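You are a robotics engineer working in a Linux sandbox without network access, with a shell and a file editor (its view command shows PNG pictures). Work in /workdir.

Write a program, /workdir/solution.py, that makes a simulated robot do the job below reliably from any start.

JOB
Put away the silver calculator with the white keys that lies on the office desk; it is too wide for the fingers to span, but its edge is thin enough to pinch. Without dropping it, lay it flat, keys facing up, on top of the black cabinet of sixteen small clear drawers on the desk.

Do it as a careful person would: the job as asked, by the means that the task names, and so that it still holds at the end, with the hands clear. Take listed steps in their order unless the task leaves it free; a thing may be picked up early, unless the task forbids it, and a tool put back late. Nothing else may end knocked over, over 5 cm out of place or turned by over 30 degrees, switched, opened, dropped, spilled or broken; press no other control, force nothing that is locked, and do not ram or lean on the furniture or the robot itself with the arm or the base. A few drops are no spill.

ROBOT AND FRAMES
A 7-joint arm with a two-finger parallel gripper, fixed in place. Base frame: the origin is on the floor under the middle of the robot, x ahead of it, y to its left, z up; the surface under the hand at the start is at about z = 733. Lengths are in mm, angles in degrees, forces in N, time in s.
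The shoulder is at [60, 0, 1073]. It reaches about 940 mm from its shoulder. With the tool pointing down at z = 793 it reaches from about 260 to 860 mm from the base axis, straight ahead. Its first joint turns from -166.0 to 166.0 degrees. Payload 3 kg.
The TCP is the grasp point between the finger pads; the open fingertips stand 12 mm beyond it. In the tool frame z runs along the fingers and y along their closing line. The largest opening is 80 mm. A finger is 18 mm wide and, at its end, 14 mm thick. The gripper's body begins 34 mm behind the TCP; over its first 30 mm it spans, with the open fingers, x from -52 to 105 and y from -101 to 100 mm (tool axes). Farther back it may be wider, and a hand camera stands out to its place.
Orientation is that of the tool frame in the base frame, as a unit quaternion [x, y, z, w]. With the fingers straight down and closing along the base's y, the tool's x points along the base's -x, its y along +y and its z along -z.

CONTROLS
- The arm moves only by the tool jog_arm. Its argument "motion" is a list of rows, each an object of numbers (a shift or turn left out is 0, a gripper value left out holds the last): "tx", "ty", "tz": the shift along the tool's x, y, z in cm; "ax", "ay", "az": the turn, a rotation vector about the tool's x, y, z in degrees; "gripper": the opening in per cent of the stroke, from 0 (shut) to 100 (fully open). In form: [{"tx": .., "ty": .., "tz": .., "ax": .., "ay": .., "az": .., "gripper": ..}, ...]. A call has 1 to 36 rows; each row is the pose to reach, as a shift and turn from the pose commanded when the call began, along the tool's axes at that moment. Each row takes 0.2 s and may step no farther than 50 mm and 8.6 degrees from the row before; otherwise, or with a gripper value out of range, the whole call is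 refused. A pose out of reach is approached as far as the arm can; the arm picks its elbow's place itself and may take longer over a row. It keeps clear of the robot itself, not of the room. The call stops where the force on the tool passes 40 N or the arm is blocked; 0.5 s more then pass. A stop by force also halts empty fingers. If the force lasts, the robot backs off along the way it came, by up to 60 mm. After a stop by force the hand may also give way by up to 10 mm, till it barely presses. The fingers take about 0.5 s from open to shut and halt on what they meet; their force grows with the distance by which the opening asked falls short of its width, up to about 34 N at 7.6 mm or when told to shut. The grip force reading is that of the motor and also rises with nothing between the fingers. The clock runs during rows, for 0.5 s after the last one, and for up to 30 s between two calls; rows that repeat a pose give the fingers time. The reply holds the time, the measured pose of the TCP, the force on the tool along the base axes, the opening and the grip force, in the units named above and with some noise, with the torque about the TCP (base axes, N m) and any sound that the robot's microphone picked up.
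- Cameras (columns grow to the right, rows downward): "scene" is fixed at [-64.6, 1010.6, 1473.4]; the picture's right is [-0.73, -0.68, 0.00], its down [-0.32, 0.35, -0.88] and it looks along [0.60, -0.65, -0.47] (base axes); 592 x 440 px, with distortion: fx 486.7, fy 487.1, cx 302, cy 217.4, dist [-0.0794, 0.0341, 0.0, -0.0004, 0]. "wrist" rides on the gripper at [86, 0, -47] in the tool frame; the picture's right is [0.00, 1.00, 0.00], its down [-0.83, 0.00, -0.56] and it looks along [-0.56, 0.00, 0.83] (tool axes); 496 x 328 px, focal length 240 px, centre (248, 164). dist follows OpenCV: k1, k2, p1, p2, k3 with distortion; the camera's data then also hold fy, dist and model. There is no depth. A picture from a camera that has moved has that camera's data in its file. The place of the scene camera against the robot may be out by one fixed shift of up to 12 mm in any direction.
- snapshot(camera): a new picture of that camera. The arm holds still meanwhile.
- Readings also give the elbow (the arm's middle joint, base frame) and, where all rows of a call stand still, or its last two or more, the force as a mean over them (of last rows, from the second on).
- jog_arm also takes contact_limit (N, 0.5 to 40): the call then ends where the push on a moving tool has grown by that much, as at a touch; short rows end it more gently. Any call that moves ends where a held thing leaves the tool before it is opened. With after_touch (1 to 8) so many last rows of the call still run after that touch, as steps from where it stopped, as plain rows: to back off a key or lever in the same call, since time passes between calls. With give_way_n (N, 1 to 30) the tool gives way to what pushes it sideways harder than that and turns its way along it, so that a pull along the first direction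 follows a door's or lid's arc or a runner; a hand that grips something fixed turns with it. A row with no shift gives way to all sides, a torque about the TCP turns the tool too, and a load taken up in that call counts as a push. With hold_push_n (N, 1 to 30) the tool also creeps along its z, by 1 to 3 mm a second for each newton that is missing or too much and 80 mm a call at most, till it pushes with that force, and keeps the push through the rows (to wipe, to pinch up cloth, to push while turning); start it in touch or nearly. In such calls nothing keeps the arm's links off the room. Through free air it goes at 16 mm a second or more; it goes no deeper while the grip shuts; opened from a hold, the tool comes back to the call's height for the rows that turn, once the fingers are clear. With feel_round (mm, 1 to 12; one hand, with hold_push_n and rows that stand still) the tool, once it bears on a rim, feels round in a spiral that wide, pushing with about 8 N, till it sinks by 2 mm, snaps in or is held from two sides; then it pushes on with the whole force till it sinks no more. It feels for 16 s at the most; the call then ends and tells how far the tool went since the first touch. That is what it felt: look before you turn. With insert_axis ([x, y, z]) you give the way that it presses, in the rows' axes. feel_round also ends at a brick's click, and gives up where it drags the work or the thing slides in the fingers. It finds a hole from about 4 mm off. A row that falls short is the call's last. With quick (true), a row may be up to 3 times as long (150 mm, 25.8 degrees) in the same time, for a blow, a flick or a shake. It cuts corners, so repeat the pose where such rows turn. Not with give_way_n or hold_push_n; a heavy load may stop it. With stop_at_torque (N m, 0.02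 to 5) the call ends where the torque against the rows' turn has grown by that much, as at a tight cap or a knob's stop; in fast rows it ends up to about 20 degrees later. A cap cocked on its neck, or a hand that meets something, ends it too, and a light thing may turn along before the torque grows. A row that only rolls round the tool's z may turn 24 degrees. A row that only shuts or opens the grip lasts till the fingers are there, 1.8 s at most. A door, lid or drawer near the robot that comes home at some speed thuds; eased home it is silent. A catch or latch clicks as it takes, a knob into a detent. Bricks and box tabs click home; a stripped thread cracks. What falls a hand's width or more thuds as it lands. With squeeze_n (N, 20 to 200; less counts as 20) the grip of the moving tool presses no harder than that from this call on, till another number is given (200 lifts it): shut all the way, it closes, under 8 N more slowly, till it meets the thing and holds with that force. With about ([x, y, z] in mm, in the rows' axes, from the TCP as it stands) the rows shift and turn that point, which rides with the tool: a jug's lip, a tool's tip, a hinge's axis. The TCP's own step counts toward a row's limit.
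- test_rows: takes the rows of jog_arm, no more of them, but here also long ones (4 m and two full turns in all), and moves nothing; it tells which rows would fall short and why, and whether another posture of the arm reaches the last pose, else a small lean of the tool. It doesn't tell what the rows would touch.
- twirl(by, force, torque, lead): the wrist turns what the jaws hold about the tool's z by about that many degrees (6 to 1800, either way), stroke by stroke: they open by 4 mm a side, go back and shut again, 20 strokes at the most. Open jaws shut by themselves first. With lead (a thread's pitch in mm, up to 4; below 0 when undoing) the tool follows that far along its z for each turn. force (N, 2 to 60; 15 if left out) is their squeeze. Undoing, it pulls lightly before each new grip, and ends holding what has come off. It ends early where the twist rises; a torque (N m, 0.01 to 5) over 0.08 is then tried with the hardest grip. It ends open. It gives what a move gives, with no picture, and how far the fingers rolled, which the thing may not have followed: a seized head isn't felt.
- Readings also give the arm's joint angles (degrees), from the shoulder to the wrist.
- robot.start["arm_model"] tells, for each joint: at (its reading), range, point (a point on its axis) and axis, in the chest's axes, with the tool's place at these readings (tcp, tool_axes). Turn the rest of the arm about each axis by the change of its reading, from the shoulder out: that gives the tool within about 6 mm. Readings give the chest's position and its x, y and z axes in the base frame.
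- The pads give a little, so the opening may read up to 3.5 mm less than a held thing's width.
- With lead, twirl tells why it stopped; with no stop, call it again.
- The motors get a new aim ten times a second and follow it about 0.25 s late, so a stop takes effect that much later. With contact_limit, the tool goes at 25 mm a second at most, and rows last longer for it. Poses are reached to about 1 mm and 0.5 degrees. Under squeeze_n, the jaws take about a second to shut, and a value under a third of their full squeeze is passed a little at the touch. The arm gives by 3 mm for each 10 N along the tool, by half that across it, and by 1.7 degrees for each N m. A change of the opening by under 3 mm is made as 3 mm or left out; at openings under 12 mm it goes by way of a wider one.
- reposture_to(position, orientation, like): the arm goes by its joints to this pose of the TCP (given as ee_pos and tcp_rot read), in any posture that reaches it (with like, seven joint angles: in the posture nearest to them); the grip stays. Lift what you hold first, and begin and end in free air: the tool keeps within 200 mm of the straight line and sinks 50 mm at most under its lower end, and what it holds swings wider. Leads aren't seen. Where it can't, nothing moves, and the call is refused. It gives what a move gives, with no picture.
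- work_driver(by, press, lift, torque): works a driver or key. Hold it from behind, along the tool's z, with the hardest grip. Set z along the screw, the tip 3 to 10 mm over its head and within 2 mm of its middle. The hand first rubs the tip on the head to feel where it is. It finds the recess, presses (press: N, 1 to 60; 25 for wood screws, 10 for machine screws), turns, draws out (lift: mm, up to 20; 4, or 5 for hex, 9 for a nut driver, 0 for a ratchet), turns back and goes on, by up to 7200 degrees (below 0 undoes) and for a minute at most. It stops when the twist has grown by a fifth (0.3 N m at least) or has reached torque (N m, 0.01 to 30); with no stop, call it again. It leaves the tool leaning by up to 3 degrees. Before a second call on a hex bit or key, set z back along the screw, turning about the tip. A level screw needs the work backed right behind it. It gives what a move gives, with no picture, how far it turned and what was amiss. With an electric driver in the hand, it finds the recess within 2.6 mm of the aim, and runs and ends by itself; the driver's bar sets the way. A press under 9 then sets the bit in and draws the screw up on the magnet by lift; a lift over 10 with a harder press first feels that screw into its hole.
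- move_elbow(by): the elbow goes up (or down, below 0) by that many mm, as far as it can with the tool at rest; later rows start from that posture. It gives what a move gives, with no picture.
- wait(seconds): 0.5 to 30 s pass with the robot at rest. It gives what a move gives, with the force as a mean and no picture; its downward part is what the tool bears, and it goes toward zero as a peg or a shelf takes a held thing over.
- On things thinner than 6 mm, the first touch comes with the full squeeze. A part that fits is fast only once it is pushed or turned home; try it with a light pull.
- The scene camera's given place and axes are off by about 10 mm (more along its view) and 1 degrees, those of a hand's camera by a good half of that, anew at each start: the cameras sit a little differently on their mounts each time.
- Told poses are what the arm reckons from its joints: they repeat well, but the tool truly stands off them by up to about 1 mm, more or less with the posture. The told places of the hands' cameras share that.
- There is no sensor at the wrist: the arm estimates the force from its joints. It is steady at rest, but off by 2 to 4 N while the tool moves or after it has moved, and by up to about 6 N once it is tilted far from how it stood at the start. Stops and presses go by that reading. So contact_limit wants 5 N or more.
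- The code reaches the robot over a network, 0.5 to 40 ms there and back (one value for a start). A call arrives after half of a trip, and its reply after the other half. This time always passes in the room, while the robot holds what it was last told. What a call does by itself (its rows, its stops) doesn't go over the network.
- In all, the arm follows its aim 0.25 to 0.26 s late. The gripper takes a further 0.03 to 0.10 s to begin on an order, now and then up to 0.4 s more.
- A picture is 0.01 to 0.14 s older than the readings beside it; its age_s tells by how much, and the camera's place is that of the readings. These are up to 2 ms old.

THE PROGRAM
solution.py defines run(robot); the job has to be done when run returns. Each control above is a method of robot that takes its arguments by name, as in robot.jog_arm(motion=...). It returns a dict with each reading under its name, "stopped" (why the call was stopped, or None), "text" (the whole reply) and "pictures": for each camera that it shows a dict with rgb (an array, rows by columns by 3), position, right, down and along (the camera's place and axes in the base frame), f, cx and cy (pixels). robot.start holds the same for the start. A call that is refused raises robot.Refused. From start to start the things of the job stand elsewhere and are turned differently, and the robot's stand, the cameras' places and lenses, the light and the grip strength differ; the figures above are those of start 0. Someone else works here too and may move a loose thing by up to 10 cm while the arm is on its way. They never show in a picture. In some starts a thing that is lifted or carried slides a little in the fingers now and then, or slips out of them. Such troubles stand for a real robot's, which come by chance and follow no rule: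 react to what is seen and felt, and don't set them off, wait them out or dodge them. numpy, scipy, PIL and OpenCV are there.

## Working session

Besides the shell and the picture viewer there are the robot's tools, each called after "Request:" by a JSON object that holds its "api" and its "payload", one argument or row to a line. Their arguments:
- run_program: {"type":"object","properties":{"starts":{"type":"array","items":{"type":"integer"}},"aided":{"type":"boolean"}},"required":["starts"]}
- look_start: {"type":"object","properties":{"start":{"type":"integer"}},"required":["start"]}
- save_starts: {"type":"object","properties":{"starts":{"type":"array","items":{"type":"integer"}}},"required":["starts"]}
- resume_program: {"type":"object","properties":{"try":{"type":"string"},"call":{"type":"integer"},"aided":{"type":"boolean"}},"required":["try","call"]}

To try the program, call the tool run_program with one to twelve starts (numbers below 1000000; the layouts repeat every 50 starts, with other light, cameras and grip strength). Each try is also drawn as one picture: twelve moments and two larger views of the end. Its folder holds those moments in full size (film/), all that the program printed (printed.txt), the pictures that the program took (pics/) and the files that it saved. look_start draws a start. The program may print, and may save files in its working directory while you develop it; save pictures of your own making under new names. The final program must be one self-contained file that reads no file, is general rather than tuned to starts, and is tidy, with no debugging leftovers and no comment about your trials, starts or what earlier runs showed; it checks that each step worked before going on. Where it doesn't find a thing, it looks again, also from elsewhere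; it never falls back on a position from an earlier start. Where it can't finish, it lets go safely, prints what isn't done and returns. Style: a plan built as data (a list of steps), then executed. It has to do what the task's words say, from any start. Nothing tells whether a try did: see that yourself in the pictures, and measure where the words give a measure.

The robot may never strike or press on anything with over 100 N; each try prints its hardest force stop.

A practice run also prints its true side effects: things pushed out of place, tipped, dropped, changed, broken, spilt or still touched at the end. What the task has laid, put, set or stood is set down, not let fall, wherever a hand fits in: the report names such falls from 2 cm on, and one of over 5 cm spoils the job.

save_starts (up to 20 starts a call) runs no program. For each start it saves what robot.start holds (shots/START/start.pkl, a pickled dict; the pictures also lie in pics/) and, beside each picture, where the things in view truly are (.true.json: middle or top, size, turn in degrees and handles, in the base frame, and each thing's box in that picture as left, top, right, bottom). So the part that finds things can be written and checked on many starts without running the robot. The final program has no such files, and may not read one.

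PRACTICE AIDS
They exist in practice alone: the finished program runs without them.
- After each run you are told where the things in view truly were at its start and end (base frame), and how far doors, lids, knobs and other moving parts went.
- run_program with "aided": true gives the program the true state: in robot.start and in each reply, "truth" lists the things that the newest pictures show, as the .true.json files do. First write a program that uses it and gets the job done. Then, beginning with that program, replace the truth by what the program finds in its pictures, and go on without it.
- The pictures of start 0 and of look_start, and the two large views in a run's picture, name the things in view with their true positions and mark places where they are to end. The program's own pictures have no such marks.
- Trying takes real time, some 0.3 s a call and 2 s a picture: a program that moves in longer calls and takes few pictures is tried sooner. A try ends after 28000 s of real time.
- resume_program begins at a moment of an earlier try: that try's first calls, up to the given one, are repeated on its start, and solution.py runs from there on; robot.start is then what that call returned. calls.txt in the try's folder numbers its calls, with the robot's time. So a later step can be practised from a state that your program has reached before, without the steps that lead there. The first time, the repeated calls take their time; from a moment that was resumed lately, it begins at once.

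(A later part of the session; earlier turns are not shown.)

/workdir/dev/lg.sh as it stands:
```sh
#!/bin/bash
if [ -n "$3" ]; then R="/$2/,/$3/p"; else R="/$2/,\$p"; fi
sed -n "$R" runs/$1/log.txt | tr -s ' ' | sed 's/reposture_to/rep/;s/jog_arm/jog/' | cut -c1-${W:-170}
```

```bash
cd /workdir && W=130 dev/lg.sh 014_start12 '> find the calc' '> calibrate' | sed 's/it found no way there; nothing moved//' | head -24
```

```text
> find the calculator
 REFUSED rep  [ 142.4 524.6 1098.7] [ 96. 20. -18. 87. 4. 108. -4.]
 REFUSED rep  [ 142.4 524.6 1098.7] [125. 30. -57. 86. 17. 111. -15.]
 REFUSED rep  [-202.1 305. 1412.3] [ 64. -27. 42. 84. 20. 116. 111.]
 jog 6.5 [-280.4, 396.0, 1332.2] F [-1.4, 1.9, 1.0] op 80.1 0.2 q [ 10 -58 55 77 60 126 92] 
 REFUSED rep  [ 142.4 524.6 1098.7] [ 83. 19. -3. 87. 1. 108. -1.]
 REFUSED rep  [ 142.4 524.6 1098.7] [ 54. 22. 33. 86. -8. 109. 7.]
 REFUSED rep  [-202.2 305. 1392.2] [ 64. -30. 41. 89. 21. 113. 110.]
 jog 8.2 [-280.8, 395.7, 1387.3] F [-1.3, 1.4, -0.5] op 80.1 0.1 q [ 2 -50 59 60 60 131 99] 
 REFUSED rep  [ 142.4 524.6 1098.7] [ 54. 22. 33. 86. -8. 109. 7.]
 REFUSED rep  [ 142.4 524.6 1098.7] [ 36. 30. 58. 86. -17. 111. 16.]
 TROUBLE the arm has no free way there
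> find the calculator
 rep 12.7 [142.5, 524.6, 1098.5] F [-0.7, 3.6, -2.0] op 80.1 0.1 q [ 55 22 32 86 -8 109 7] 
 match calc 0.94 [-12.5 511.8 722. ] 19.4
 calc err [-4.5 2.8 -1. ] 0.4 true in cab [ -71.6 -386.9 7.6] 18
> calibrate the hand camera
> find the calculator
 rep 138.9 [142.5, 518.2, 1096.5] F [-1.6, 3.9, -2.0] op 80.1 0.2 q [ 55 20 31 89 -7 108 6] 
 match calc 0.36 [573.1 450.7 723.4] -95.4
 rep 145.7 [138.3, 743.7, 1152.9] F [0.3, -2.0, -0.5] op 80.1 0.0 q [ 42 22 45 103 -23 18 -174] 
 match calc 0.87 [ 82.3 901.8 1023.4] -89.9
 calc err [0.3 0.8 0.4] 0.1 true in cab [ 26.5 8.5 309.6] -91
> push it fully onto the top
```

```bash
cd /workdir && cat -n dev/main.py | sed -n 1,450p
```

```text
     1	"""Lay the calculator flat, keys up, on top of the cabinet of small drawers.
     2	
     3	The calculator is too wide for the fingers. It is therefore slid to a free edge of the desk,
     4	pushed a little over it and pinched there with a level hand. On the cabinet the same is done in
     5	reverse: it is set down across the front edge and then pushed fully onto the top.
     6	
     7	Lengths are in mm, angles in degrees, forces in N. PLAN, at the end, lists the steps.
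     8	"""
     9	from collections import namedtuple
    10	from itertools import product
    11	
    12	import cv2
    13	import numpy as np
    14	from scipy.optimize import least_squares
    15	from scipy.spatial.transform import Rotation
    16	
    17	CALC_WIDTH, CALC_LENGTH, CALC_THICKNESS = 100.0, 145.0, 18.0
    18	CAB_WIDTH, CAB_DEPTH, CAB_HEIGHT = 400.0, 160.0, 300.0
    19	ROUGH_DESK_LEVEL = 733.0    # only seeds the first search; the true level is measured
    20	
    21	STROKE = 80.0               # widest opening of the fingers
    22	FINGERTIP = 12.0            # how far the fingertips stand beyond the TCP
    23	FINGER_HALF_WIDTH = 9.0
    24	BALANCE = 16.0              # an overhanging calculator keeps its middle this far inside the edge
    25	PINCH_REACH = 36.0          # from the TCP to the middle of the pinched calculator
    26	STAGING = 70.0              # the calculator is lined up with its middle this far inside the edge
    27	DRAG_PRESS = 8.0            # with this force the fingertips bear on it to slide it
    28	MIN_LIKENESS = 0.6          # least correlation at which a pattern counts as seen
    29	MAX_ATTEMPTS = 8
    30	
    31	UNKNOWN, ON_DESK, IN_HAND, ON_CABINET = "out of sight", "on the desk", "in hand", "on the cabinet"
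    32	
    33	UP = np.array([0.0, 0.0, 1.0])
    34	FAR = 3000.0
    35	
    36	
    37	class Trouble(Exception):
    38	    """A step did not have the effect that it should have."""
    39	
    40	
    41	# ---------------------------------------------------------------------------------- geometry
    42	
    43	Pose = namedtuple("Pose", "position axes")
    44	
    45	
    46	def direction(heading):
    47	    return np.array([np.cos(np.radians(heading)), np.sin(np.radians(heading)), 0.0])
    48	
    49	
    50	def bearing(vector):
    51	    return np.degrees(np.arctan2(vector[1], vector[0]))
    52	
    53	
    54	def wrap(angle, period=360.0):
    55	    return (angle + period / 2) % period - period / 2
    56	
    57	
    58	def tool_axes(heading, pitch=90.0, roll=0.0):
    59	    """Fingers `pitch` below level; the camera is under them at roll 0, over them at 180."""
    60	    return Rotation.from_euler("ZYZ", [heading, 90 + pitch, roll], degrees=True).as_matrix()
    61	
    62	
    63	def shifted(pose, shift):
    64	    return Pose(pose.position + shift, pose.axes)
    65	
    66	
    67	class Frame:
    68	    """An upright frame. A thing's origin is under its middle; an edge's y points inward."""
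    69	
    70	    def __init__(self, origin, yaw):
    71	        self.origin = np.array(origin, float)
    72	        self.yaw = float(yaw)
    73	        self.axes = np.column_stack([direction(yaw), direction(yaw + 90), UP])
    74	        self.inward = self.axes[:, 1]
    75	
    76	    def to_base(self, points):
    77	        return np.asarray(points, float) @ self.axes.T + self.origin
    78	
    79	    def to_local(self, points):
    80	        return (np.asarray(points, float) - self.origin) @ self.axes
    81	
    82	    def at(self, x, y, z=0.0, turn=0.0):
    83	        return Frame(self.to_base([x, y, z]), self.yaw + turn)
    84	
    85	
    86	def corners(calculator):
    87	    return calculator.to_base([(x * CALC_WIDTH, y * CALC_LENGTH, 0)
    88	                               for x, y in product((-0.5, 0.5), repeat=2)])
    89	
    90	
    91	# ------------------------------------------------------------------------------------ vision
    92	
    93	Match = namedtuple("Match", "score frame")
    94	SKETCH_CELL = 5.0
    95	
    96	
    97	def tone(colours):
    98	    return np.log(colours + 20)
    99	
   100	
   101	class Pattern:
   102	    """A face's look: a coarse sketch for the search and a grid of points for the fine fit."""
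   103	
   104	    def __init__(self, sketch, points, colours, detail):
   105	        self.sketch = sketch
   106	        self.detail = detail    # size of the finest feature
   107	        self.points = points.reshape(-1, 3)
   108	        self.tones = tone(colours.reshape(-1, 3))
   109	        u, v = np.meshgrid(*(np.linspace(-1, 1, n) for n in points.shape[:2]), indexing="ij")
   110	        self.shading = np.dstack([u ** 0, u, v, u * u, u * v, v * v]).reshape(-1, 6)
   111	
   112	
   113	def paint(size, ground, patches, cell, blur):
   114	    """Draw (x, y, width, length, colour) patches; gives every cell's x, y and colour."""
   115	    fine = cell / 4
   116	    xs, ys = (fine * (np.arange(n) - (n - 1) / 2) for n in 4 * np.round(np.divide(size, cell)))
   117	    image = np.full((len(ys), len(xs), 3), ground, np.float32)
   118	    for x, y, width, length, colour in patches:
   119	        image[np.ix_(np.abs(ys - y) < length / 2, np.abs(xs - x) < width / 2)] = colour
   120	    layers = [*np.meshgrid(xs, ys), cv2.GaussianBlur(image, (0, 0), blur / fine)]
   121	    return [cv2.resize(a, None, fx=0.25, fy=0.25, interpolation=cv2.INTER_AREA) for a in layers]
   122	
   123	
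   124	def calculator_pattern():
   125	    """The calculator's sloping face, with the display toward +y."""
   126	    wood, silver, white, grey, ink = 80, 212, 232, 155, 40
   127	    green, red, blue = (195, 210, 165), (190, 55, 40), (55, 95, 165)
   128	    keys = list(product((-32.7, -10.9, 10.9, 32.7), (11.8, -5.3, -22.5, -39.9, -57.2)))
   129	    patches = [(0, 0, CALC_WIDTH, CALC_LENGTH, silver), (22.3, 62, 34, 7.7, ink),
   130	               (-22, 62.6, 30, 3, grey), (0, 42.7, 76, 20, green), (5.2, 42.3, 3.6, 14, ink)]
   131	    for x in (17, 28.4):
   132	        patches += [(x, 42.3, 9.4, 13.8, ink), (x, 42.3, 4.2, 10, green)]
   133	    for x, y in keys:
   134	        patches += [(x, y, 16, 12, white), (x, y, 4, 5, grey)]
   135	    patches += [(-32.6, 12, 17, 12.4, red), (10.6, -57.4, 17, 13, blue)]
   136	    x, y, colours = paint((88, 136), wood, patches, 2, 1.2)
   137	    points = np.dstack([x, y, 15.6 + 0.056 * y + 1.3 * (y < 24)])
   138	    sketch = paint((190, 190), wood, patches, SKETCH_CELL, 2)[2].min(2)
   139	    return Pattern(sketch, points, colours, 1.2)
   140	
   141	
   142	def cabinet_pattern():
   143	    """The cabinet's front, which faces -y: four by four pale drawers in a black frame."""
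   144	    black, pale = 30, 110
   145	    drawers = [(96.2 * i, 73 * j + 0.5, 89, 65, pale)
   146	               for i, j in product((-1.5, -0.5, 0.5, 1.5), repeat=2)]
   147	    x, z, colours = paint((CAB_WIDTH - 4, CAB_HEIGHT - 4), black, drawers, SKETCH_CELL, 2.5)
   148	    points = np.dstack([x, np.full_like(x, -CAB_DEPTH / 2), z + CAB_HEIGHT / 2])
   149	    return Pattern(colours.min(2), points, colours, 2.5)
   150	
   151	
   152	CALCULATOR, CABINET = calculator_pattern(), cabinet_pattern()
   153	
   154	
   155	class View:
   156	    """A picture and its camera. `mount` corrects the camera's told place (shift, then turn)."""
   157	
   158	    def __init__(self, picture, mount=np.zeros(6), fingers=()):
   159	        self.picture, self.fingers = picture, fingers
   160	        told = np.column_stack([picture["right"], picture["down"], picture["along"]])
   161	        self.position = picture["position"] + told @ mount[:3]
   162	        self.axes = told @ Rotation.from_rotvec(mount[3:], degrees=True).as_matrix()
   163	
   164	    def remounted(self, mount):
   165	        return View(self.picture, mount, self.fingers)
   166	
   167	    def project(self, points):
   168	        lens = self.picture
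   169	        local = (points - self.position) @ self.axes
   170	        x, y = (local[..., k] / np.maximum(local[..., 2], 1) for k in (0, 1))
   171	        k1, k2, p1, p2, k3 = lens.get("dist", np.zeros(5))
   172	        r2 = np.minimum(x * x + y * y, 1.5)
   173	        gain = 1 + r2 * (k1 + r2 * (k2 + r2 * k3)) + 2 * (p1 * y + p2 * x)
   174	        return np.stack([lens["f"] * (x * gain + p2 * r2) + lens["cx"],
   175	                         lens.get("fy", lens["f"]) * (y * gain + p1 * r2) + lens["cy"]], -1)
   176	
   177	    def image(self, blur):
   178	        """The picture blurred by so many pixels, with NaN where the fingers hide it."""
   179	        image = cv2.GaussianBlur(np.asarray(self.picture["rgb"], np.float32), (0, 0), blur)
   180	        for finger in self.fingers:
   181	            outline = cv2.convexHull(self.project(finger).astype(np.int32))
   182	            cv2.fillConvexPoly(image, outline, [np.nan] * 3)
   183	        return image
   184	
   185	    def sample(self, image, points):
   186	        """The colours at a grid of points in space; NaN where they are out of sight."""
   187	        pixels = np.clip(self.project(points), -10, 10000).astype(np.float32)
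   188	        return cv2.remap(image, pixels, None, cv2.INTER_LINEAR, borderValue=[np.nan] * 3)
   189	
   190	
   191	def likeness(view, image, pattern, places):
   192	    """Correlation, smooth shading aside, with the pattern put at each (x, y, z, yaw) place."""
   193	    turns = Rotation.from_rotvec(places[:, 3:] * UP, degrees=True).as_matrix()
   194	    seen = view.sample(image, pattern.points @ turns.transpose(0, 2, 1) + places[:, None, :3])
   195	    shown = np.isfinite(seen[..., :1])
   196	    shading = pattern.shading * shown
   197	    normal = pattern.shading.T @ shading + 1e-6 * np.eye(6)
   198	    a, b = (c - shading @ np.linalg.solve(normal, pattern.shading.T @ c)
   199	            for c in (np.where(shown, tone(seen), 0), pattern.tones * shown))
   200	    ab, aa, bb = (np.einsum("nij,nij->n", u, v) for u, v in ((a, b), (a, a), (b, b)))
   201	    return ab / np.sqrt(aa * bb + 1) * np.minimum(1, shown.mean((1, 2)) / 0.2)
   202	
   203	
   204	def align(view, pattern, guess, free_height=False, scales=(2, 1, 0.5, 0.25, 0.12)):
   205	    """Shift and turn a guessed frame, in ever finer steps, till the pattern fits best."""
   206	    ray = guess.to_base(pattern.points.mean(0)) - view.position
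   207	    distance = np.linalg.norm(ray)
   208	    ways = [(pattern.detail, 0, 0, 0), (0, pattern.detail, 0, 0), (0, 0, 0, 1)]
   209	    if free_height:
   210	        ways.append((*(3 * pattern.detail * ray / distance), 0))
   211	    moves = np.array(list(product((0, -1, 1), repeat=len(ways)))) @ np.array(ways)
   212	    place = np.r_[guess.origin, guess.yaw]
   213	    for scale in scales:
   214	        image = view.image(view.picture["f"] / distance * pattern.detail * max(0.8, 0.6 * scale))
   215	        for _ in range(8):
   216	            scores = likeness(view, image, pattern, place + scale * moves)
   217	            if scores.argmax() == 0:
   218	                break
   219	            place = place + scale * moves[scores.argmax()]
   220	    return Match(scores.max(), Frame(place[:3], place[3]))
   221	
   222	
   223	def best_of(matches):
   224	    return max(matches, key=lambda match: match.score)
   225	
   226	
   227	def search_calculator(view, centre, radius, free_height=False):
   228	    """The best match of the calculator within `radius` of `centre`, lying at its level."""
   229	    size = len(CALCULATOR.sketch)
   230	    middle = (size - 1) / 2
   231	    ticks = np.arange(-radius, radius + size * SKETCH_CELL, SKETCH_CELL) - middle * SKETCH_CELL
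   232	    x, y = np.meshgrid(ticks, ticks)
   233	    plan = view.sample(view.image(1), centre + np.dstack([x, y, np.full_like(x, CALC_THICKNESS)]))
   234	    plan = np.nan_to_num(plan.min(2), nan=np.median(view.picture["rgb"]))
   235	    plan += np.random.default_rng(0).normal(0, 20, plan.shape)    # drowns faint look-alikes
   236	    yaws, maps = np.arange(0.0, 180.0, 6.0), []
   237	    for yaw in yaws:
   238	        turn = cv2.getRotationMatrix2D((middle, middle), -yaw, 1)
   239	        sketch = cv2.warpAffine(CALCULATOR.sketch, turn, (size, size),
   240	                                borderMode=cv2.BORDER_REPLICATE)
   241	        maps.append(cv2.matchTemplate(plan, sketch, cv2.TM_CCOEFF_NORMED))
   242	    peaks, peak_yaws = np.max(maps, 0), yaws[np.argmax(maps, 0)]
   243	    matches = []
   244	    for _ in range(6):
   245	        _, _, _, (column, row) = cv2.minMaxLoc(peaks)
   246	        cv2.circle(peaks, (column, row), 4, -1, -1)
   247	        origin = centre + [column * SKETCH_CELL - radius, row * SKETCH_CELL - radius, 0]
   248	        for flip in (0, 180):
   249	            guess = Frame(origin, peak_yaws[row, column] + flip)
   250	            matches.append(align(view, CALCULATOR, guess, scales=(4, 2)))
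   251	    return align(view, CALCULATOR, best_of(matches).frame, free_height)
   252	
   253	
   254	def search_cabinet(view, level):
   255	    """The best match of the cabinet's front among the upright planes that face the camera."""
   256	    def lines(grey):
   257	        filled = np.log(np.nan_to_num(grey, nan=64) + 10)
   258	        return (filled - cv2.GaussianBlur(filled, (0, 0), 3.5)) * np.isfinite(grey)
   259	
   260	    sketch, image = lines(CABINET.sketch), view.image(0.8)
   261	    half_height, half_width = (np.array(sketch.shape) - 1) * SKETCH_CELL / 2
   262	    x, z = np.meshgrid(np.arange(-800, 800, SKETCH_CELL),
   263	                       np.arange(-25, CAB_HEIGHT + 30, SKETCH_CELL))
   264	    foot, ahead = np.r_[view.position[:2], level], bearing(view.axes[:, 2])
   265	    matches = []
   266	    for facing, distance in product(ahead + np.arange(-85, 86, 5), np.geomspace(220, 900, 33)):
   267	        plane = Frame(foot + distance * direction(facing), facing - 90)
   268	        front = lines(view.sample(image, plane.to_base(np.dstack([x, 0 * x, z]))).mean(2))
   269	        scores = cv2.matchTemplate(np.clip(front, -0.2, 0.2), sketch, cv2.TM_CCOEFF)
   270	        _, score, _, (column, row) = cv2.minMaxLoc(scores)
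   271	        matches.append(Match(score, plane.at(x[0, column] + half_width, CAB_DEPTH / 2,
   272	                                             z[row, 0] + half_height - CAB_HEIGHT / 2)))
   273	    return align(view, CABINET, best_of(matches).frame, free_height=True)
   274	
   275	
   276	def fit_mount(views, frames):
   277	    """The hand camera's mount error that makes several sightings of the calculator agree.
   278	
   279	    Gives the mount, the calculator's frame and the largest disagreement left, in pixels.
   280	    """
   281	    marks = np.array([(x, y, CALC_THICKNESS) for x in (-25, 25) for y in (-50, 50)])
   282	    leeway = np.array([20, 20, 20, 2.5, 2.5, 2.5])
   283	    state = np.r_[np.zeros(6), frames[-1].origin, frames[-1].yaw]
   284	
   285	    def misfit(trial, pixels):
   286	        points = Frame(trial[6:9], trial[9]).to_base(marks)
   287	        errors = np.array([view.remounted(trial[:6]).project(points) for view in views]) - pixels
   288	        return np.r_[errors.ravel(), trial[:6] / leeway]
   289	
   290	    for _ in range(3):
   291	        pixels = []
   292	        for view, frame in zip(views, frames):
   293	            view = view.remounted(state[:6])
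   294	            pixels.append(view.project(align(view, CALCULATOR, frame, True).frame.to_base(marks)))
   295	        fit = least_squares(misfit, state, args=(np.array(pixels),))
   296	        state, frames = fit.x, [Frame(fit.x[6:9], fit.x[9])] * len(views)
   297	    return state[:6], frames[0], np.abs(fit.fun).max()
   298	
   299	
   300	def trace_edge(views, inside, half_length, calculator):
   301	    """Scan outward from the frame `inside` to the first straight border that all views show.
   302	
   303	    Only a border at the desk's own level lies at the same place in views from different spots.
   304	    """
   305	    along, out = np.arange(-half_length, half_length, 4.0), np.arange(500.0)
   306	    y, x = np.meshgrid(-out, along)
   307	    points = inside.to_base(np.dstack([x, y, 0 * x]))
   308	    strips = np.array([tone(view.sample(view.image(0.7), points)) for view in views])
   309	    strips += 2 * (strips - strips.mean(3, keepdims=True))    # hue tells more than brightness
   310	    x, y, _ = np.abs(calculator.to_local(points)).transpose(2, 0, 1)
   311	    strips[:, (x < CALC_WIDTH / 2 + 15) & (y < CALC_LENGTH / 2 + 15)] = np.nan
   312	
   313	    def contrast(width):
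   314	        steps = np.roll(strips, width, 2) - np.roll(strips, -width, 2)
   315	        steps[:, :, :width] = steps[:, :, -width:] = 0
   316	        return np.linalg.norm(steps, axis=3)
   317	
   318	    coarse = contrast(4)
   319	    share = (coarse > 0.15).sum(1) / np.maximum(np.isfinite(coarse).sum(1), len(along) / 2)
   320	    borders = np.flatnonzero(share.min(0) > 0.75)
   321	    if not len(borders):
   322	        return None
   323	    near = np.nan_to_num(contrast(2)[:, :, borders[0]:borders[0] + 14])
   324	    clear = near.max(2) > 0.08
   325	    xs, ys = np.broadcast_to(along, clear.shape)[clear], -out[borders[0] + near.argmax(2)][clear]
   326	    offset, slope = least_squares(lambda line: line[0] + line[1] * xs - ys,
   327	                                  [np.median(ys), 0], loss="cauchy").x
   328	    return inside.at(0, offset, turn=np.degrees(slope))
   329	
   330	
   331	def find_desk_corner(views, cabinet, calculator):
   332	    """The desk's front and end edges, as frames at the corner where they meet; else None."""
   333	    front = trace_edge(views, cabinet.at(40, -300), 150, calculator)
   334	    if front:
   335	        y = cabinet.to_local(front.origin)[1] + 180
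   336	        end = trace_edge(views, cabinet.at(CAB_WIDTH / 2 - 20, y, turn=90), 160, calculator)
   337	        if end and abs(wrap(end.yaw - front.yaw - 90)) < 1.5:
   338	            front = front.at(front.to_local(end.origin)[0], 0)
   339	            return front, end.at(end.to_local(front.origin)[0], 0)
   340	    return None
   341	
   342	
   343	# ------------------------------------------------------------------------------ arm postures
   344	
   345	Box = namedtuple("Box", "frame low high")
   346	Option = namedtuple("Option", "pose cost", defaults=[0.0])
   347	Route = namedtuple("Route", "cost choices postures")
   348	
   349	BASE = Frame([0, 0, 0], 0)
   350	STAND = [Box(BASE, (-210, -140, 0), (180, 230, 740)),      # the robot's plate
   351	         Box(BASE, (-192, 158, 0), (-144, 206, 1425))]     # the mast on it
   352	
   353	# Balls (x, y, z, radius) in the tool frame that cover the hand, its fingers and its load.
   354	HAND_BALLS = [(0, y, -68, 36) for y in (-70, -35, 0, 35, 70)] + [
   355	    (88, 0, -58, 26), (-45, 0, -78, 30), (0, 0, -125, 50), (0, 0, -175, 52), (0, 0, -220, 55)]
   356	FINGER_BALLS = [(0, y, -2, 14) for y in (-42, 0, 42)]
   357	LOAD_BALLS = [(x, 0, PINCH_REACH + z, 10) for x in (-65, 0, 65) for z in (-42, 0, 42)]
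   358	
   359	
   360	class Kinematics:
   361	    """The arm's geometry; every method works on many postures at once."""
   362	
   363	    def __init__(self, start):
   364	        model = start["arm_model"]
   365	        chest, origin = np.array(start["chest axes"]), np.array(start["chest position"])
   366	        self.zero = np.array(model["at"])
   367	        self.low, self.high = np.array(model["range"]).T
   368	        self.points = np.array(model["point"]) @ chest + origin
   369	        self.axes = np.array(model["axis"]) @ chest
   370	        self.tcp = np.array(model["tcp"]) @ chest + origin
   371	        self.tool = (np.array(model["tool_axes"]) @ chest).T
   372	        self.shoulder = self.points[0]
   373	
   374	    def forward(self, joints):
   375	        """The TCP, the tool's axes and each joint's point and axis."""
   376	        turn, shift = np.tile(np.eye(3), (len(joints), 1, 1)), np.zeros((len(joints), 3))
   377	        points, axes = [], []
   378	        for point, axis, angle in zip(self.points, self.axes, np.radians(joints - self.zero).T):
   379	            points.append(turn @ point + shift)
   380	            axes.append(turn @ axis)
   381	            turn = turn @ Rotation.from_rotvec(angle[:, None] * axis).as_matrix()
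   382	            shift = points[-1] - turn @ point
   383	        return turn @ self.tcp + shift, turn @ self.tool, np.stack(points, 1), np.stack(axes, 1)
   384	
   385	    def solve(self, poses):
   386	        """Differing postures that reach one of the poses, and which pose each reaches."""
   387	        which = np.repeat(np.arange(len(poses)), max(20, 150 // len(poses)))
   388	        positions, tools = (np.array(part)[which] for part in zip(*poses))
   389	        joints = np.random.default_rng(0).uniform(self.low, self.high, (len(which), 7))
   390	        joints[:, 1:4] = joints[:, 1:4] * 0.5 + [25, 0, 55]    # seeds lean forward, elbow up
   391	        joints[:, 0] = bearing((positions - self.shoulder).T) - 0.7 * joints[:, 2]
   392	        for _ in range(30):
   393	            tcp, tool, points, axes = self.forward(joints)
   394	            turn = Rotation.from_matrix(tools @ tool.transpose(0, 2, 1)).as_rotvec()
   395	            error = np.hstack([(positions - tcp) / 300, turn])
   396	            rates = np.concatenate([np.cross(axes, tcp[:, None] - points) / 300, axes], 2)
   397	            damped = rates.transpose(0, 2, 1) @ rates + 1e-3 * np.eye(6)
   398	            step = np.degrees(rates @ np.linalg.solve(damped, error[..., None]))[..., 0]
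   399	            step /= np.maximum(1, np.abs(step).max(1, keepdims=True) / 25)
   400	            joints = np.clip(joints + step, self.low + 6, self.high - 6)
   401	        good = np.linalg.norm(error, axis=1) < 0.003
   402	        _, distinct = np.unique(np.c_[which, joints // 8][good], axis=0, return_index=True)
   403	        return joints[good][distinct], which[good][distinct]
   404	
   405	    def clearances(self, joints, boxes, loaded):
   406	        """How far the arm keeps from the robot's own trunk and stand, and from the boxes."""
   407	        tcp, tool, points, axes = self.forward(joints)
   408	        elbow, wrist = points[:, 3], points[:, 4]
   409	        links = [self.shoulder + 220 * axes[:, 2]]
   410	        links += [elbow + offset * axes[:, 3] for offset in (-45, 45)]
   411	        links += [wrist - offset * axes[:, 4] for offset in (100, 200, 300, 380)]
   412	        links += [wrist + offset * axes[:, 5] for offset in (-45, 45)]
   413	        balls = np.array(HAND_BALLS + (LOAD_BALLS if loaded else FINGER_BALLS))
   414	        hand = tcp[:, None] + balls[:, :3] @ tool.transpose(0, 2, 1)
   415	        centres = np.concatenate([np.stack(links, 1), hand], 1)
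   416	        radii = np.r_[np.full(len(links), 70), balls[:, 3]]
   417	
   418	        def gap(box):
   419	            local = box.frame.to_local(centres)
   420	            outside = local - np.clip(local, box.low, box.high)
   421	            return (np.linalg.norm(outside, axis=2) - radii).min(1)
   422	
   423	        off_trunk = np.maximum(hand - self.shoulder, [-FAR, -FAR, 0])
   424	        trunk = (np.linalg.norm(off_trunk, axis=2) - balls[:, 3] - 80).min(1)
   425	        return (np.min([trunk, *map(gap, STAND)], 0),
   426	                np.min([np.full(len(joints), FAR), *map(gap, boxes)], 0))
   427	
   428	    def strain(self, joints, boxes, loaded, least_gap=2.0):
   429	        """Cost of nearness to obstacles and joint limits and of a tilted load.
   430	
   431	        Touching a box is ruled out; the robot keeps clear of its own body by itself.
   432	        """
   433	        own, room = self.clearances(joints, boxes, loaded)
   434	        margin = np.minimum(joints - self.low, self.high - joints).min(1)
   435	        cost = 0.1 * np.maximum(0, 45 - np.minimum(own, room)) ** 2
   436	        cost += 0.2 * np.maximum(0, 30 - margin) ** 2
   437	        if loaded:
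   438	            upright = np.abs(self.forward(joints)[1][:, 2, 1])
   439	            cost += 0.03 * np.degrees(np.arccos(np.minimum(1, upright))) ** 2
   440	        return np.where(room > least_gap, cost, np.inf)
   441	
   442	    def route(self, start, stages, boxes, loaded=False, shunned=()):
   443	        """The easiest chain of postures from `start` (or anywhere) through one option a stage."""
   444	        routes = [Route(0.0, [], [])]
   445	        ends = None if start is None else np.array([start], float)
   446	        for options in stages:
   447	            joints, which = self.solve([option.pose for option in options])
   448	            if not len(joints):
   449	                return Route(np.inf, [], [])
   450	            own = self.strain(joints, boxes, loaded) + [options[k].cost for k in which]
```

```bash
cd /workdir && cat -n dev/main.py | sed -n 450,900p
```

```text
   450	            own = self.strain(joints, boxes, loaded) + [options[k].cost for k in which]
   451	            own += sum(200 * (np.abs(joints - posture).max(1) < 20) for posture in shunned)
   452	            keep = np.argsort(own)[:100]
   453	            joints, which = joints[keep], which[keep]
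   454	            costs = np.array([[route.cost] for route in routes]) + own[keep]
   455	            if ends is not None:
   456	                spans = joints[None] - ends[:, None]
   457	                costs += np.linalg.norm(spans * [1, 1, 1, 1, 0.6, 0.6, 0.4], axis=2)
   458	                tried = costs.argsort(0).argsort(0) < 8
   459	                i, j = np.nonzero(tried)
   460	                way = ends[i, None] + spans[i, j, None] * np.linspace(0, 1, 16)[1:-1, None]
   461	                least_gap = min(2, self.clearances(ends, boxes, loaded)[1].max() - 2)
   462	                strains = self.strain(way.reshape(-1, 7), boxes, loaded, least_gap)
   463	                costs[tried] += strains.reshape(len(i), -1).mean(1)
   464	                costs[~tried] = np.inf
   465	            routes = [Route(costs[i, j], routes[i].choices + [which[j]],
   466	                            routes[i].postures + [joints[j]])
   467	                      for j, i in enumerate(costs.argmin(0))]
   468	            ends = joints
   469	        return min(routes, key=lambda route: route.cost)
   470	
   471	
   472	# ------------------------------------------------------------------------------------ the arm
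   473	
   474	class Arm:
   475	    """Moves, grip and pictures, with poses in the base frame."""
   476	
   477	    def __init__(self, robot):
   478	        self.robot = robot
   479	        self.reading = robot.start
   480	        self.kinematics = Kinematics(robot.start)
   481	        self.mount = np.zeros(6)
   482	        camera = robot.start["pictures"]["wrist"]
   483	        self.camera_place = (camera["position"] - self.pose.position) @ self.pose.axes
   484	        self.camera_axis = camera["along"] @ self.pose.axes
   485	
   486	    @property
   487	    def pose(self):
   488	        return Pose(np.array(self.reading["ee_pos"], float),
   489	                    Rotation.from_quat(self.reading["tcp_rot"]).as_matrix())
   490	
   491	    @property
   492	    def joints(self):
   493	        return np.array(self.reading["joint angles"], float)
   494	
   495	    @property
   496	    def holding(self):
   497	        return 6 < self.reading["opening"] < CALC_THICKNESS + 6
   498	
   499	    def jog(self, goal, step=25.0, turn=6.0, **options):
   500	        """Go straight to a pose by rows of `step` mm; tells why it stopped short, if it did."""
   501	        while True:
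   502	            position, axes = self.pose
   503	            shift = (goal.position - position) @ axes
   504	            twist = Rotation.from_matrix(axes.T @ goal.axes).as_rotvec(degrees=True)
   505	            count = int(max(np.linalg.norm(shift) / step, np.linalg.norm(twist) / turn)) + 1
   506	            rows = np.linspace(0, np.r_[shift / 10, twist], count + 1)[1:37].tolist()
   507	            motion = [dict(zip(("tx", "ty", "tz", "ax", "ay", "az"), row)) for row in rows]
   508	            self.reading = self.robot.jog_arm(motion=motion, **options)
   509	            if self.reading["stopped"] or count == len(rows):
   510	                return self.reading["stopped"]
   511	
   512	    def shift(self, offset, **options):
   513	        return self.jog(shifted(self.pose, offset), **options)
   514	
   515	    def grip(self, opening, step=STROKE):
   516	        """Bring the fingers to an opening by rows of `step` mm."""
   517	        change = abs(opening - self.reading["opening"])
   518	        if change > 1:
   519	            widths = np.linspace(self.reading["opening"], opening, int(change / step) + 2)[1:]
   520	            rows = [{"gripper": float(np.clip(100 * width / STROKE, 0, 100))} for width in widths]
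   521	            self.reading = self.robot.jog_arm(motion=rows + rows[-1:] * 2)
   522	
   523	    def reposture(self, pose, posture):
   524	        """Go by the joints to a pose; tells whether the robot agreed to."""
   525	        try:
   526	            self.reading = self.robot.reposture_to(
   527	                position=pose.position.tolist(), like=posture.tolist(),
   528	                orientation=Rotation.from_matrix(pose.axes).as_quat().tolist())
   529	        except self.robot.Refused:
   530	            return False
   531	        if self.reading["stopped"]:
   532	            raise Trouble(self.reading["stopped"])
   533	        return True
   534	
   535	    def wrist_view(self):
   536	        self.reading = self.robot.wait(seconds=0.5)
   537	        position, axes = self.pose
   538	        finger = np.array([(x, self.reading["opening"] / 2 + y, z) for x in (-13, 13)
   539	                           for y, z in ((-2, 14), (17, 14), (-2, -34), (30, -34))])
   540	        fingers = [position + (finger * [1, side, 1]) @ axes.T for side in (-1, 1)]
   541	        return View(self.robot.snapshot(camera="wrist")["pictures"]["wrist"], self.mount, fingers)
   542	
   543	    def scene_view(self):
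   544	        return View(self.robot.snapshot(camera="scene")["pictures"]["scene"])
   545	
   546	    def camera_pose(self, target, heading, pitch, distance):
   547	        """The tool pose in which the hand camera has `target` straight ahead at `distance`."""
   548	        axes = tool_axes(heading, pitch)
   549	        return Pose(target - axes @ (self.camera_place + distance * self.camera_axis), axes)
   550	
   551	
   552	# ------------------------------------------------------------------------------------ the job
   553	
   554	def holding_pose(edge, roll, pitch=0.0):
   555	    """The tool pose in which the pinched calculator rests across `edge`, on its far side."""
   556	    axes = tool_axes(edge.yaw + 90, pitch, roll)
   557	    far_side = edge.to_base([0, BALANCE + CALC_WIDTH / 2, 0])
   558	    face_up = axes[:, 1] * np.sign(axes[2, 1])
   559	    return Pose(far_side - (PINCH_REACH + CALC_WIDTH / 2) * axes[:, 2]
   560	                + (CALC_THICKNESS / 2 + 1) * face_up, axes)
   561	
   562	
   563	def fingertip_drop(pitch):
   564	    """How far under the TCP the fingers end."""
   565	    return FINGERTIP * np.sin(np.radians(pitch)) + FINGER_HALF_WIDTH * np.cos(np.radians(pitch))
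   566	
   567	
   568	def pushing_pose(edge, y, pitch):
   569	    """The tool pose, camera in front, in which the fingers' front stands at `y` of the edge."""
   570	    position = edge.to_base([0, y - fingertip_drop(90 - pitch), fingertip_drop(pitch) + 4.5])
   571	    return Pose(position, tool_axes(edge.yaw + 90, pitch, 180))
   572	
   573	
   574	def dragging_pose(calculator, touch, height=0.0):
   575	    """The tool pose in which the fingertips are `height` over the display, clear of the keys."""
   576	    position = calculator.to_base([0, 34, CALC_THICKNESS + fingertip_drop(touch.pitch) + height])
   577	    return Pose(position, tool_axes(calculator.yaw + touch.side, touch.pitch))
   578	
   579	
   580	# Spread fingers steer the calculator best; shut, leaning ones get at it in a tight spot.
   581	Touch = namedtuple("Touch", "side pitch opening cost")
   582	TOUCHES = [Touch(90, 90, 45, 0), Touch(-90, 90, 45, 20)]
   583	TOUCHES += [Touch(side, 72, 0, 50) for side in range(0, 360, 45)]
   584	
   585	
   586	class Job:
   587	    """What is known of the room so far, and the steps that use and extend it."""
   588	
   589	    def __init__(self, robot):
   590	        self.arm = Arm(robot)
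   591	        self.cabinet = None       # frame under the cabinet's middle, y toward the wall
   592	        self.calculator = None    # frame under the calculator's middle, as last seen
   593	        self.overview = None      # the view from above in which the calculator was found
   594	        self.front = None         # the desk's front edge
   595	        self.end = None           # the desk's end edge
   596	        self.berth = None         # the place on one of these where the calculator is pinched
   597	        self.roll = None          # the hand's roll for that pinch
   598	        self.landing = None       # the place on the cabinet's edge and the pitch for setting down
   599	
   600	    # ---- the room
   601	
   602	    def obstacles(self):
   603	        """Boxes that the arm keeps out of."""
   604	        if self.cabinet is None:
   605	            return []
   606	        cabinet, x, y = self.cabinet, CAB_WIDTH / 2, CAB_DEPTH / 2
   607	        front = cabinet.to_local(self.front.origin)[1] if self.front else -FAR
   608	        end = cabinet.to_local(self.end.origin)[0] if self.end else FAR
   609	        boxes = [
   610	            Box(cabinet, (-FAR, front, -FAR), (end, FAR, 0)),              # desk
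   611	            Box(cabinet, (-x, -y, 0), (x, y, CAB_HEIGHT)),                 # cabinet
   612	            Box(cabinet, (-x, -y - 16, 0), (x, y, CAB_HEIGHT - 30)),       # its handles
   613	            Box(cabinet, (-FAR, y, -FAR), (FAR, FAR, FAR)),                # wall
   614	            Box(cabinet, (-FAR, -500, 0), (-x - 20, FAR, 30)),             # low things on the desk
   615	            Box(cabinet, (-FAR, -420, 0), (-x - 20, FAR, 200)),            # tall things on the desk
   616	            Box(cabinet, (x + 200, -y - 10, 0), (FAR, FAR, FAR)),          # things on the wall
   617	            Box(cabinet, (x + 550, -660, -FAR), (FAR, FAR, FAR))]          # the next table
   618	        if self.calculator and not self.arm.holding:
   619	            half = np.array([CALC_WIDTH / 2, CALC_LENGTH / 2, CALC_THICKNESS])
   620	            boxes.append(Box(self.calculator, -half, half))
   621	        return boxes
   622	
   623	    def azimuth(self, point):
   624	        return bearing(point - self.arm.kinematics.shoulder)
   625	
   626	    def whereabouts(self):
   627	        if self.arm.holding:
   628	            return IN_HAND
   629	        if self.calculator is None:
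   630	            return UNKNOWN
   631	        height = self.cabinet.to_local(self.calculator.origin)[2]
   632	        return ON_CABINET if height > CAB_HEIGHT / 2 else ON_DESK
   633	
   634	    def well_on_top(self):
   635	        reach = np.abs(self.cabinet.to_local(corners(self.calculator))).max(0)
   636	        return reach[0] < CAB_WIDTH / 2 + 20 and reach[1] < CAB_DEPTH / 2
   637	
   638	    # ---- moving and looking
   639	
   640	    def travel(self, *plans, ahead=0):
   641	        """Follow the easiest of several plans, each a list of stages of options.
   642	
   643	        The last `ahead` stages are only planned for. Where the robot refuses a move, other
   644	        postures are tried, then a higher start. Gives the plan's index and its choices.
   645	        """
   646	        arm = self.arm
   647	        for rise in (0, 100, 100):
   648	            if rise and arm.pose.position[2] < arm.kinematics.shoulder[2] + 330:
   649	                arm.shift(rise * UP)
   650	            refused = []
   651	            for detour in (False, False, True):
   652	                full = [self.detour(plan[0][0].pose) + plan if detour else plan for plan in plans]
   653	                routes = [arm.kinematics.route(arm.joints, stages, self.obstacles(), arm.holding,
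   654	                                               refused) for stages in full]
   655	                best = int(np.argmin([route.cost for route in routes]))
   656	                cost, choices, postures = routes[best]
   657	                if not np.isfinite(cost):
   658	                    continue
   659	                for k in range(len(postures) - ahead):
   660	                    if not arm.reposture(full[best][k][choices[k]].pose, postures[k]):
   661	                        refused.append(postures[k])
   662	                        break
   663	                else:
   664	                    return best, choices[-len(plans[best]):]
   665	        raise Trouble("the arm has no free way there")
   666	
   667	    def detour(self, goal):
   668	        """Two stages that lead to `goal` through the freer air higher up and nearer the robot."""
   669	        return [[Option(shifted(pose, rise * UP - back * direction(self.azimuth(pose.position))))
   670	                 for rise in (60, 180) for back in (-80, 0, 120)] for pose in (self.arm.pose, goal)]
   671	
   672	    def look_at(self, target, distance, heading=None, pitches=(110, 90, 124)):
   673	        """Take a picture of a point; the first of `pitches` is preferred."""
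   674	        heading = self.azimuth(target) if heading is None else heading
   675	        self.travel([[Option(self.arm.camera_pose(target, heading + turn, pitch, distance + extra),
   676	                             2 * abs(turn) + 5 * abs(pitch - pitches[0]) + extra)
   677	                      for turn, pitch, extra in product((0, -25, 25, -60, 60), pitches, (0, 70))]])
   678	        return self.arm.wrist_view()
   679	
   680	    def look_down(self, x, y):
   681	        """Take a picture from high above the desk, at x, y of the cabinet's frame."""
   682	        return self.look_at(self.cabinet.to_base([x, y, 460]), 0, pitches=(124, 112, 100))
   683	
   684	    def look_on_top(self, x=0.0):
   685	        """Take a picture of the cabinet's top from above its front edge."""
   686	        position = self.cabinet.to_base([np.clip(x, -100, 100), -150, CAB_HEIGHT + 130])
   687	        self.travel([[Option(Pose(position, tool_axes(self.cabinet.yaw + 90, pitch, 180)))
   688	                      for pitch in (35, 45)]])
   689	        return self.arm.wrist_view()
   690	
   691	    def sighted(self, view, centre, radius):
   692	        """Whether the view shows the calculator near `centre`; if so, its place is noted."""
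   693	        match = search_calculator(view, centre, radius, free_height=not self.arm.mount.any())
   694	        if match.score > MIN_LIKENESS:
   695	            self.calculator = match.frame
   696	        return match.score > MIN_LIKENESS
   697	
   698	    def inspect(self, expected):
   699	        """Look closely at the calculator on the desk."""
   700	        if not self.sighted(self.look_at(expected, 260), expected, 150):
   701	            raise Trouble("the calculator is not where it should be")
   702	
   703	    def confirm_unmoved(self):
   704	        """With the fingers in place, make sure that the calculator still lies as last seen."""
   705	        match = align(self.arm.wrist_view(), CALCULATOR, self.calculator)
   706	        moved = np.abs(corners(match.frame) - corners(self.calculator)).max()
   707	        if moved > 10 or match.score < MIN_LIKENESS / 2:    # so close, glare may hide much of it
   708	            raise Trouble("the calculator has been moved")
   709	
   710	    def push(self, goal, pitches):
   711	        """Push the calculator with both fingers along `goal`'s y till its middle is at y = 0."""
   712	        arm = self.arm
   713	        line = goal.at(goal.to_local(self.calculator.origin)[0], 0)
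   714	        rear = line.to_local(corners(self.calculator))[:, 1].min()
   715	        broadside = abs(wrap(self.calculator.yaw - goal.yaw - 90, 180)) < 45
   716	        arm.grip(STROKE if broadside else 55)
   717	        starts = [pushing_pose(line, rear - 10, pitch) for pitch in pitches]
   718	        _, (choice,) = self.travel([[Option(shifted(pose, 55 * UP), 30 * k)
   719	                                     for k, pose in enumerate(starts)]])
   720	        if arm.jog(starts[choice], step=5, contact_limit=10):
   721	            raise Trouble("the fingers met something on their way down")
   722	        self.confirm_unmoved()
   723	        depth = CALC_WIDTH if broadside else CALC_LENGTH
   724	        blocked = arm.jog(pushing_pose(line, -depth / 2, pitches[choice]), step=4, contact_limit=12)
   725	        arm.shift(-8 * line.inward)
   726	        if blocked:
   727	            raise Trouble("the calculator does not slide freely")
   728	        arm.shift(60 * UP)
   729	
   730	    def drag(self, goal):
   731	        """Slide the calculator to `goal`, either end first, with the fingertips on its face."""
   732	        arm, calculator = self.arm, self.calculator
   733	        least = wrap(goal.yaw - calculator.yaw, 180)
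   734	        turns = [turn for turn in (least, least - 180, least + 180) if abs(turn) < 115]
   735	        ways, plans = list(product(turns, TOUCHES)), []
   736	        for turn, touch in ways:
   737	            track = np.linspace(np.r_[calculator.origin, 0], np.r_[goal.origin, turn], 3)
   738	            frames = [Frame(point[:3], calculator.yaw + point[3]) for point in track]
   739	            plans.append([[Option(dragging_pose(f, touch, 20), touch.cost)] for f in frames])
   740	        turn, touch = ways[self.travel(*plans, ahead=2)[0]]
   741	        arm.grip(touch.opening)
   742	        arm.jog(dragging_pose(calculator, touch, 4), step=6)
   743	        self.confirm_unmoved()
   744	        if not arm.jog(dragging_pose(calculator, touch, -7), step=1.2, contact_limit=5):
   745	            raise Trouble("the fingers did not feel the calculator")
   746	        end = dragging_pose(Frame(goal.origin, calculator.yaw + turn), touch)
   747	        end.position[2] = arm.pose.position[2]
   748	        arm.jog(end, step=12, turn=4, hold_push_n=DRAG_PRESS)
   749	        arm.shift(70 * UP)
   750	
   751	    def let_go(self, edge, pitch):
   752	        """Lower the held calculator across `edge`, ease it off the fingers and draw them back."""
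   753	        arm = self.arm
   754	        goal = holding_pose(edge, self.roll, pitch)
   755	        arm.jog(goal, step=3, contact_limit=7)
   756	        if not arm.holding or arm.pose.position[2] - goal.position[2] > 10:
   757	            raise Trouble("the calculator did not come down on the edge as it should")
   758	        arm.grip(56, step=4)
   759	        if pitch:
   760	            arm.shift(-UP * max(0, CALC_WIDTH * np.tan(np.radians(pitch)) - 14), step=3)
   761	        arm.shift(-70 * edge.inward, step=8)
   762	        self.calculator = edge.at(0, BALANCE, turn=90)
   763	
   764	    def back_off(self):
   765	        """After a setback, bring the hand into free air without dropping what it holds."""
   766	        arm = self.arm
   767	        fingers = arm.pose.axes[:, 2]
   768	        if arm.holding:
   769	            arm.shift(30 * UP, step=8)
   770	        elif fingers[2] > -0.6:
   771	            arm.grip(56)
   772	            arm.shift(-60 * direction(bearing(fingers)), step=8)
   773	        elif self.calculator and arm.pose.position[2] < self.calculator.origin[2] + 70:
   774	            arm.shift(70 * UP, step=12)
   775	        self.calculator = None
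   776	
   777	    def give_up(self):
   778	        """Leave things safe: a calculator still held goes back onto the desk."""
   779	        if self.arm.holding:
   780	            self.travel([[Option(shifted(holding_pose(self.berth, self.roll), 150 * UP))]])
   781	            self.let_go(self.berth, 0)
   782	
   783	    # ---- the steps
   784	
   785	    def find_cabinet(self):
   786	        """Look where the hand is; else pan about, first above where the scene camera points."""
   787	        arm = self.arm
   788	
   789	        def views():
   790	            yield arm.wrist_view()
   791	            hint = search_calculator(arm.scene_view(), ROUGH_DESK_LEVEL * UP, 900)
   792	            spots = [hint.frame.origin] * bool(hint.score > MIN_LIKENESS) + [arm.pose.position]
   793	            for azimuth, turn in product(map(self.azimuth, spots), (0, -55, 55)):
   794	                lookout = arm.kinematics.shoulder + 330 * direction(azimuth) + 190 * UP
   795	                yield self.look_at(lookout, 0, azimuth + turn, pitches=(80,))
   796	
   797	        for view in views():
   798	            match = search_cabinet(view, ROUGH_DESK_LEVEL)
   799	            if match.score > 0.75:
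   800	                self.cabinet = match.frame
   801	                return
   802	        raise Trouble("the cabinet is nowhere in sight")
   803	
   804	    def find_calculator(self):
   805	        """Look over the desk from several places, and on top of the cabinet."""
   806	        for x, y in ((70, -420), (-60, -330), (160, -510)):
   807	            self.overview = self.look_down(x, y)
   808	            if self.sighted(self.overview, self.cabinet.to_base([x, y, 0]), 450):
   809	                return
   810	            if self.landing and self.sighted_on_top():
   811	                return
   812	        raise Trouble("the calculator is nowhere in sight")
   813	
   814	    def sighted_on_top(self):
   815	        view = self.look_on_top(self.cabinet.to_local(self.landing[0].origin)[0])
   816	        return self.sighted(view, self.cabinet.origin + CAB_HEIGHT * UP, CAB_WIDTH / 2)
   817	
   818	    def calibrate(self):
   819	        """Views of the calculator from several sides give the camera's mount and the desk level."""
   820	        views, frames = [self.overview], [self.calculator]
   821	        for turn, pitch in ((-65, 90), (0, 124), (65, 90)):
   822	            target = frames[-1].origin
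   823	            views.append(self.look_at(target, 230, self.azimuth(target) + turn, (pitch, 105)))
   824	            if not self.sighted(views[-1], target, 60):
   825	                raise Trouble("the calculator is not where it was")
   826	            frames.append(self.calculator)
   827	        mount, frame, disagreement = fit_mount(views, frames)
   828	        if disagreement > 1.5:
   829	            raise Trouble("the views of the calculator disagree")
   830	        self.arm.mount, self.calculator = mount, frame
   831	
   832	    def measure_cabinet(self):
   833	        level = self.calculator.origin[2]
   834	        front = self.cabinet.to_base([0, -CAB_DEPTH / 2, 0.6 * CAB_HEIGHT])
   835	        view = self.look_at(front, 380, self.cabinet.yaw + 90, pitches=(70, 80))
   836	        rough = search_cabinet(view, level).frame
   837	        match = align(view, CABINET, Frame([*rough.origin[:2], level], rough.yaw))
   838	        if match.score < 0.75:
   839	            raise Trouble("the cabinet's drawers are not seen clearly")
   840	        self.cabinet = match.frame
   841	
   842	    def measure_desk(self):
   843	        views = [self.overview.remounted(self.arm.mount)]
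   844	        for x, y in ((170, -520), (40, -580), (230, -400)):
   845	            views.append(self.look_down(x, y))
   846	            edges = find_desk_corner(views[-2:], self.cabinet, self.calculator)
   847	            if edges:
   848	                self.front, self.end = edges
   849	                return
   850	        raise Trouble("the desk's edges are not to be seen")
   851	
   852	    def choose_berth(self):
   853	        """Pick the place on the desk's edges where a level hand has the most room."""
   854	        places = [self.front.at(-gap, 0) for gap in (90, 150, 220, 290, 350)]
   855	        places += [self.end.at(gap, 0) for gap in (85, 150, 220, 290)]
   856	        candidates, costs = list(product(places, (90, -90))), []
   857	        for place, roll in candidates:
   858	            pinch = holding_pose(place, roll)
   859	            stages = [[Option(shifted(pinch, shift))] for shift in (-45 * place.inward, 150 * UP)]
   860	            boxes = [box for box in self.obstacles() if box.frame is not self.calculator]
   861	            costs.append(self.arm.kinematics.route(None, stages, boxes).cost
   862	                         + 0.05 * np.linalg.norm(place.origin - self.calculator.origin))
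   863	        if not np.isfinite(min(costs)):
   864	            raise Trouble("no edge of the desk can be reached with a level hand")
   865	        self.berth, self.roll = candidates[np.argmin(costs)]
   866	
   867	    def line_up(self):
   868	        for _ in range(4):
   869	            self.inspect(self.calculator.origin)
   870	            x, y, _ = self.berth.to_local(self.calculator.origin)
   871	            askew = wrap(self.calculator.yaw - self.berth.yaw - 90, 180)
   872	            if abs(x) < 15 and BALANCE - 5 < y < STAGING + 25 and abs(askew) < 8:
   873	                return
   874	            goal = self.berth.at(0, STAGING, turn=90)
   875	            self.drag(goal)
   876	            self.calculator = goal
   877	        raise Trouble("the calculator does not follow the fingers")
   878	
   879	    def push_over_edge(self):
   880	        def overhanging():
   881	            y = self.berth.to_local(self.calculator.origin)[1]
   882	            askew = wrap(self.calculator.yaw - self.berth.yaw - 90, 180)
   883	            return y < BALANCE + 3 and abs(askew) < 8
   884	
   885	        if not overhanging():
   886	            goal = self.berth.at(0, BALANCE, turn=180)
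   887	            self.push(goal, pitches=(90, 75))
   888	            self.inspect(goal.origin)
   889	        if not overhanging():
   890	            raise Trouble("the calculator does not overhang as it should")
   891	
   892	    def pinch(self):
   893	        arm, berth = self.arm, self.berth
   894	        x, y, _ = berth.to_local(self.calculator.origin)
   895	        goal = holding_pose(berth.at(x, y - BALANCE), self.roll)
   896	        arm.grip(64)
   897	        self.travel([[Option(shifted(goal, 170 * UP - 20 * berth.inward))],
   898	                     [Option(shifted(goal, -48 * berth.inward))]])
   899	        if arm.jog(goal, step=4, contact_limit=10):
   900	            raise Trouble("the fingers met something beside the desk")
```

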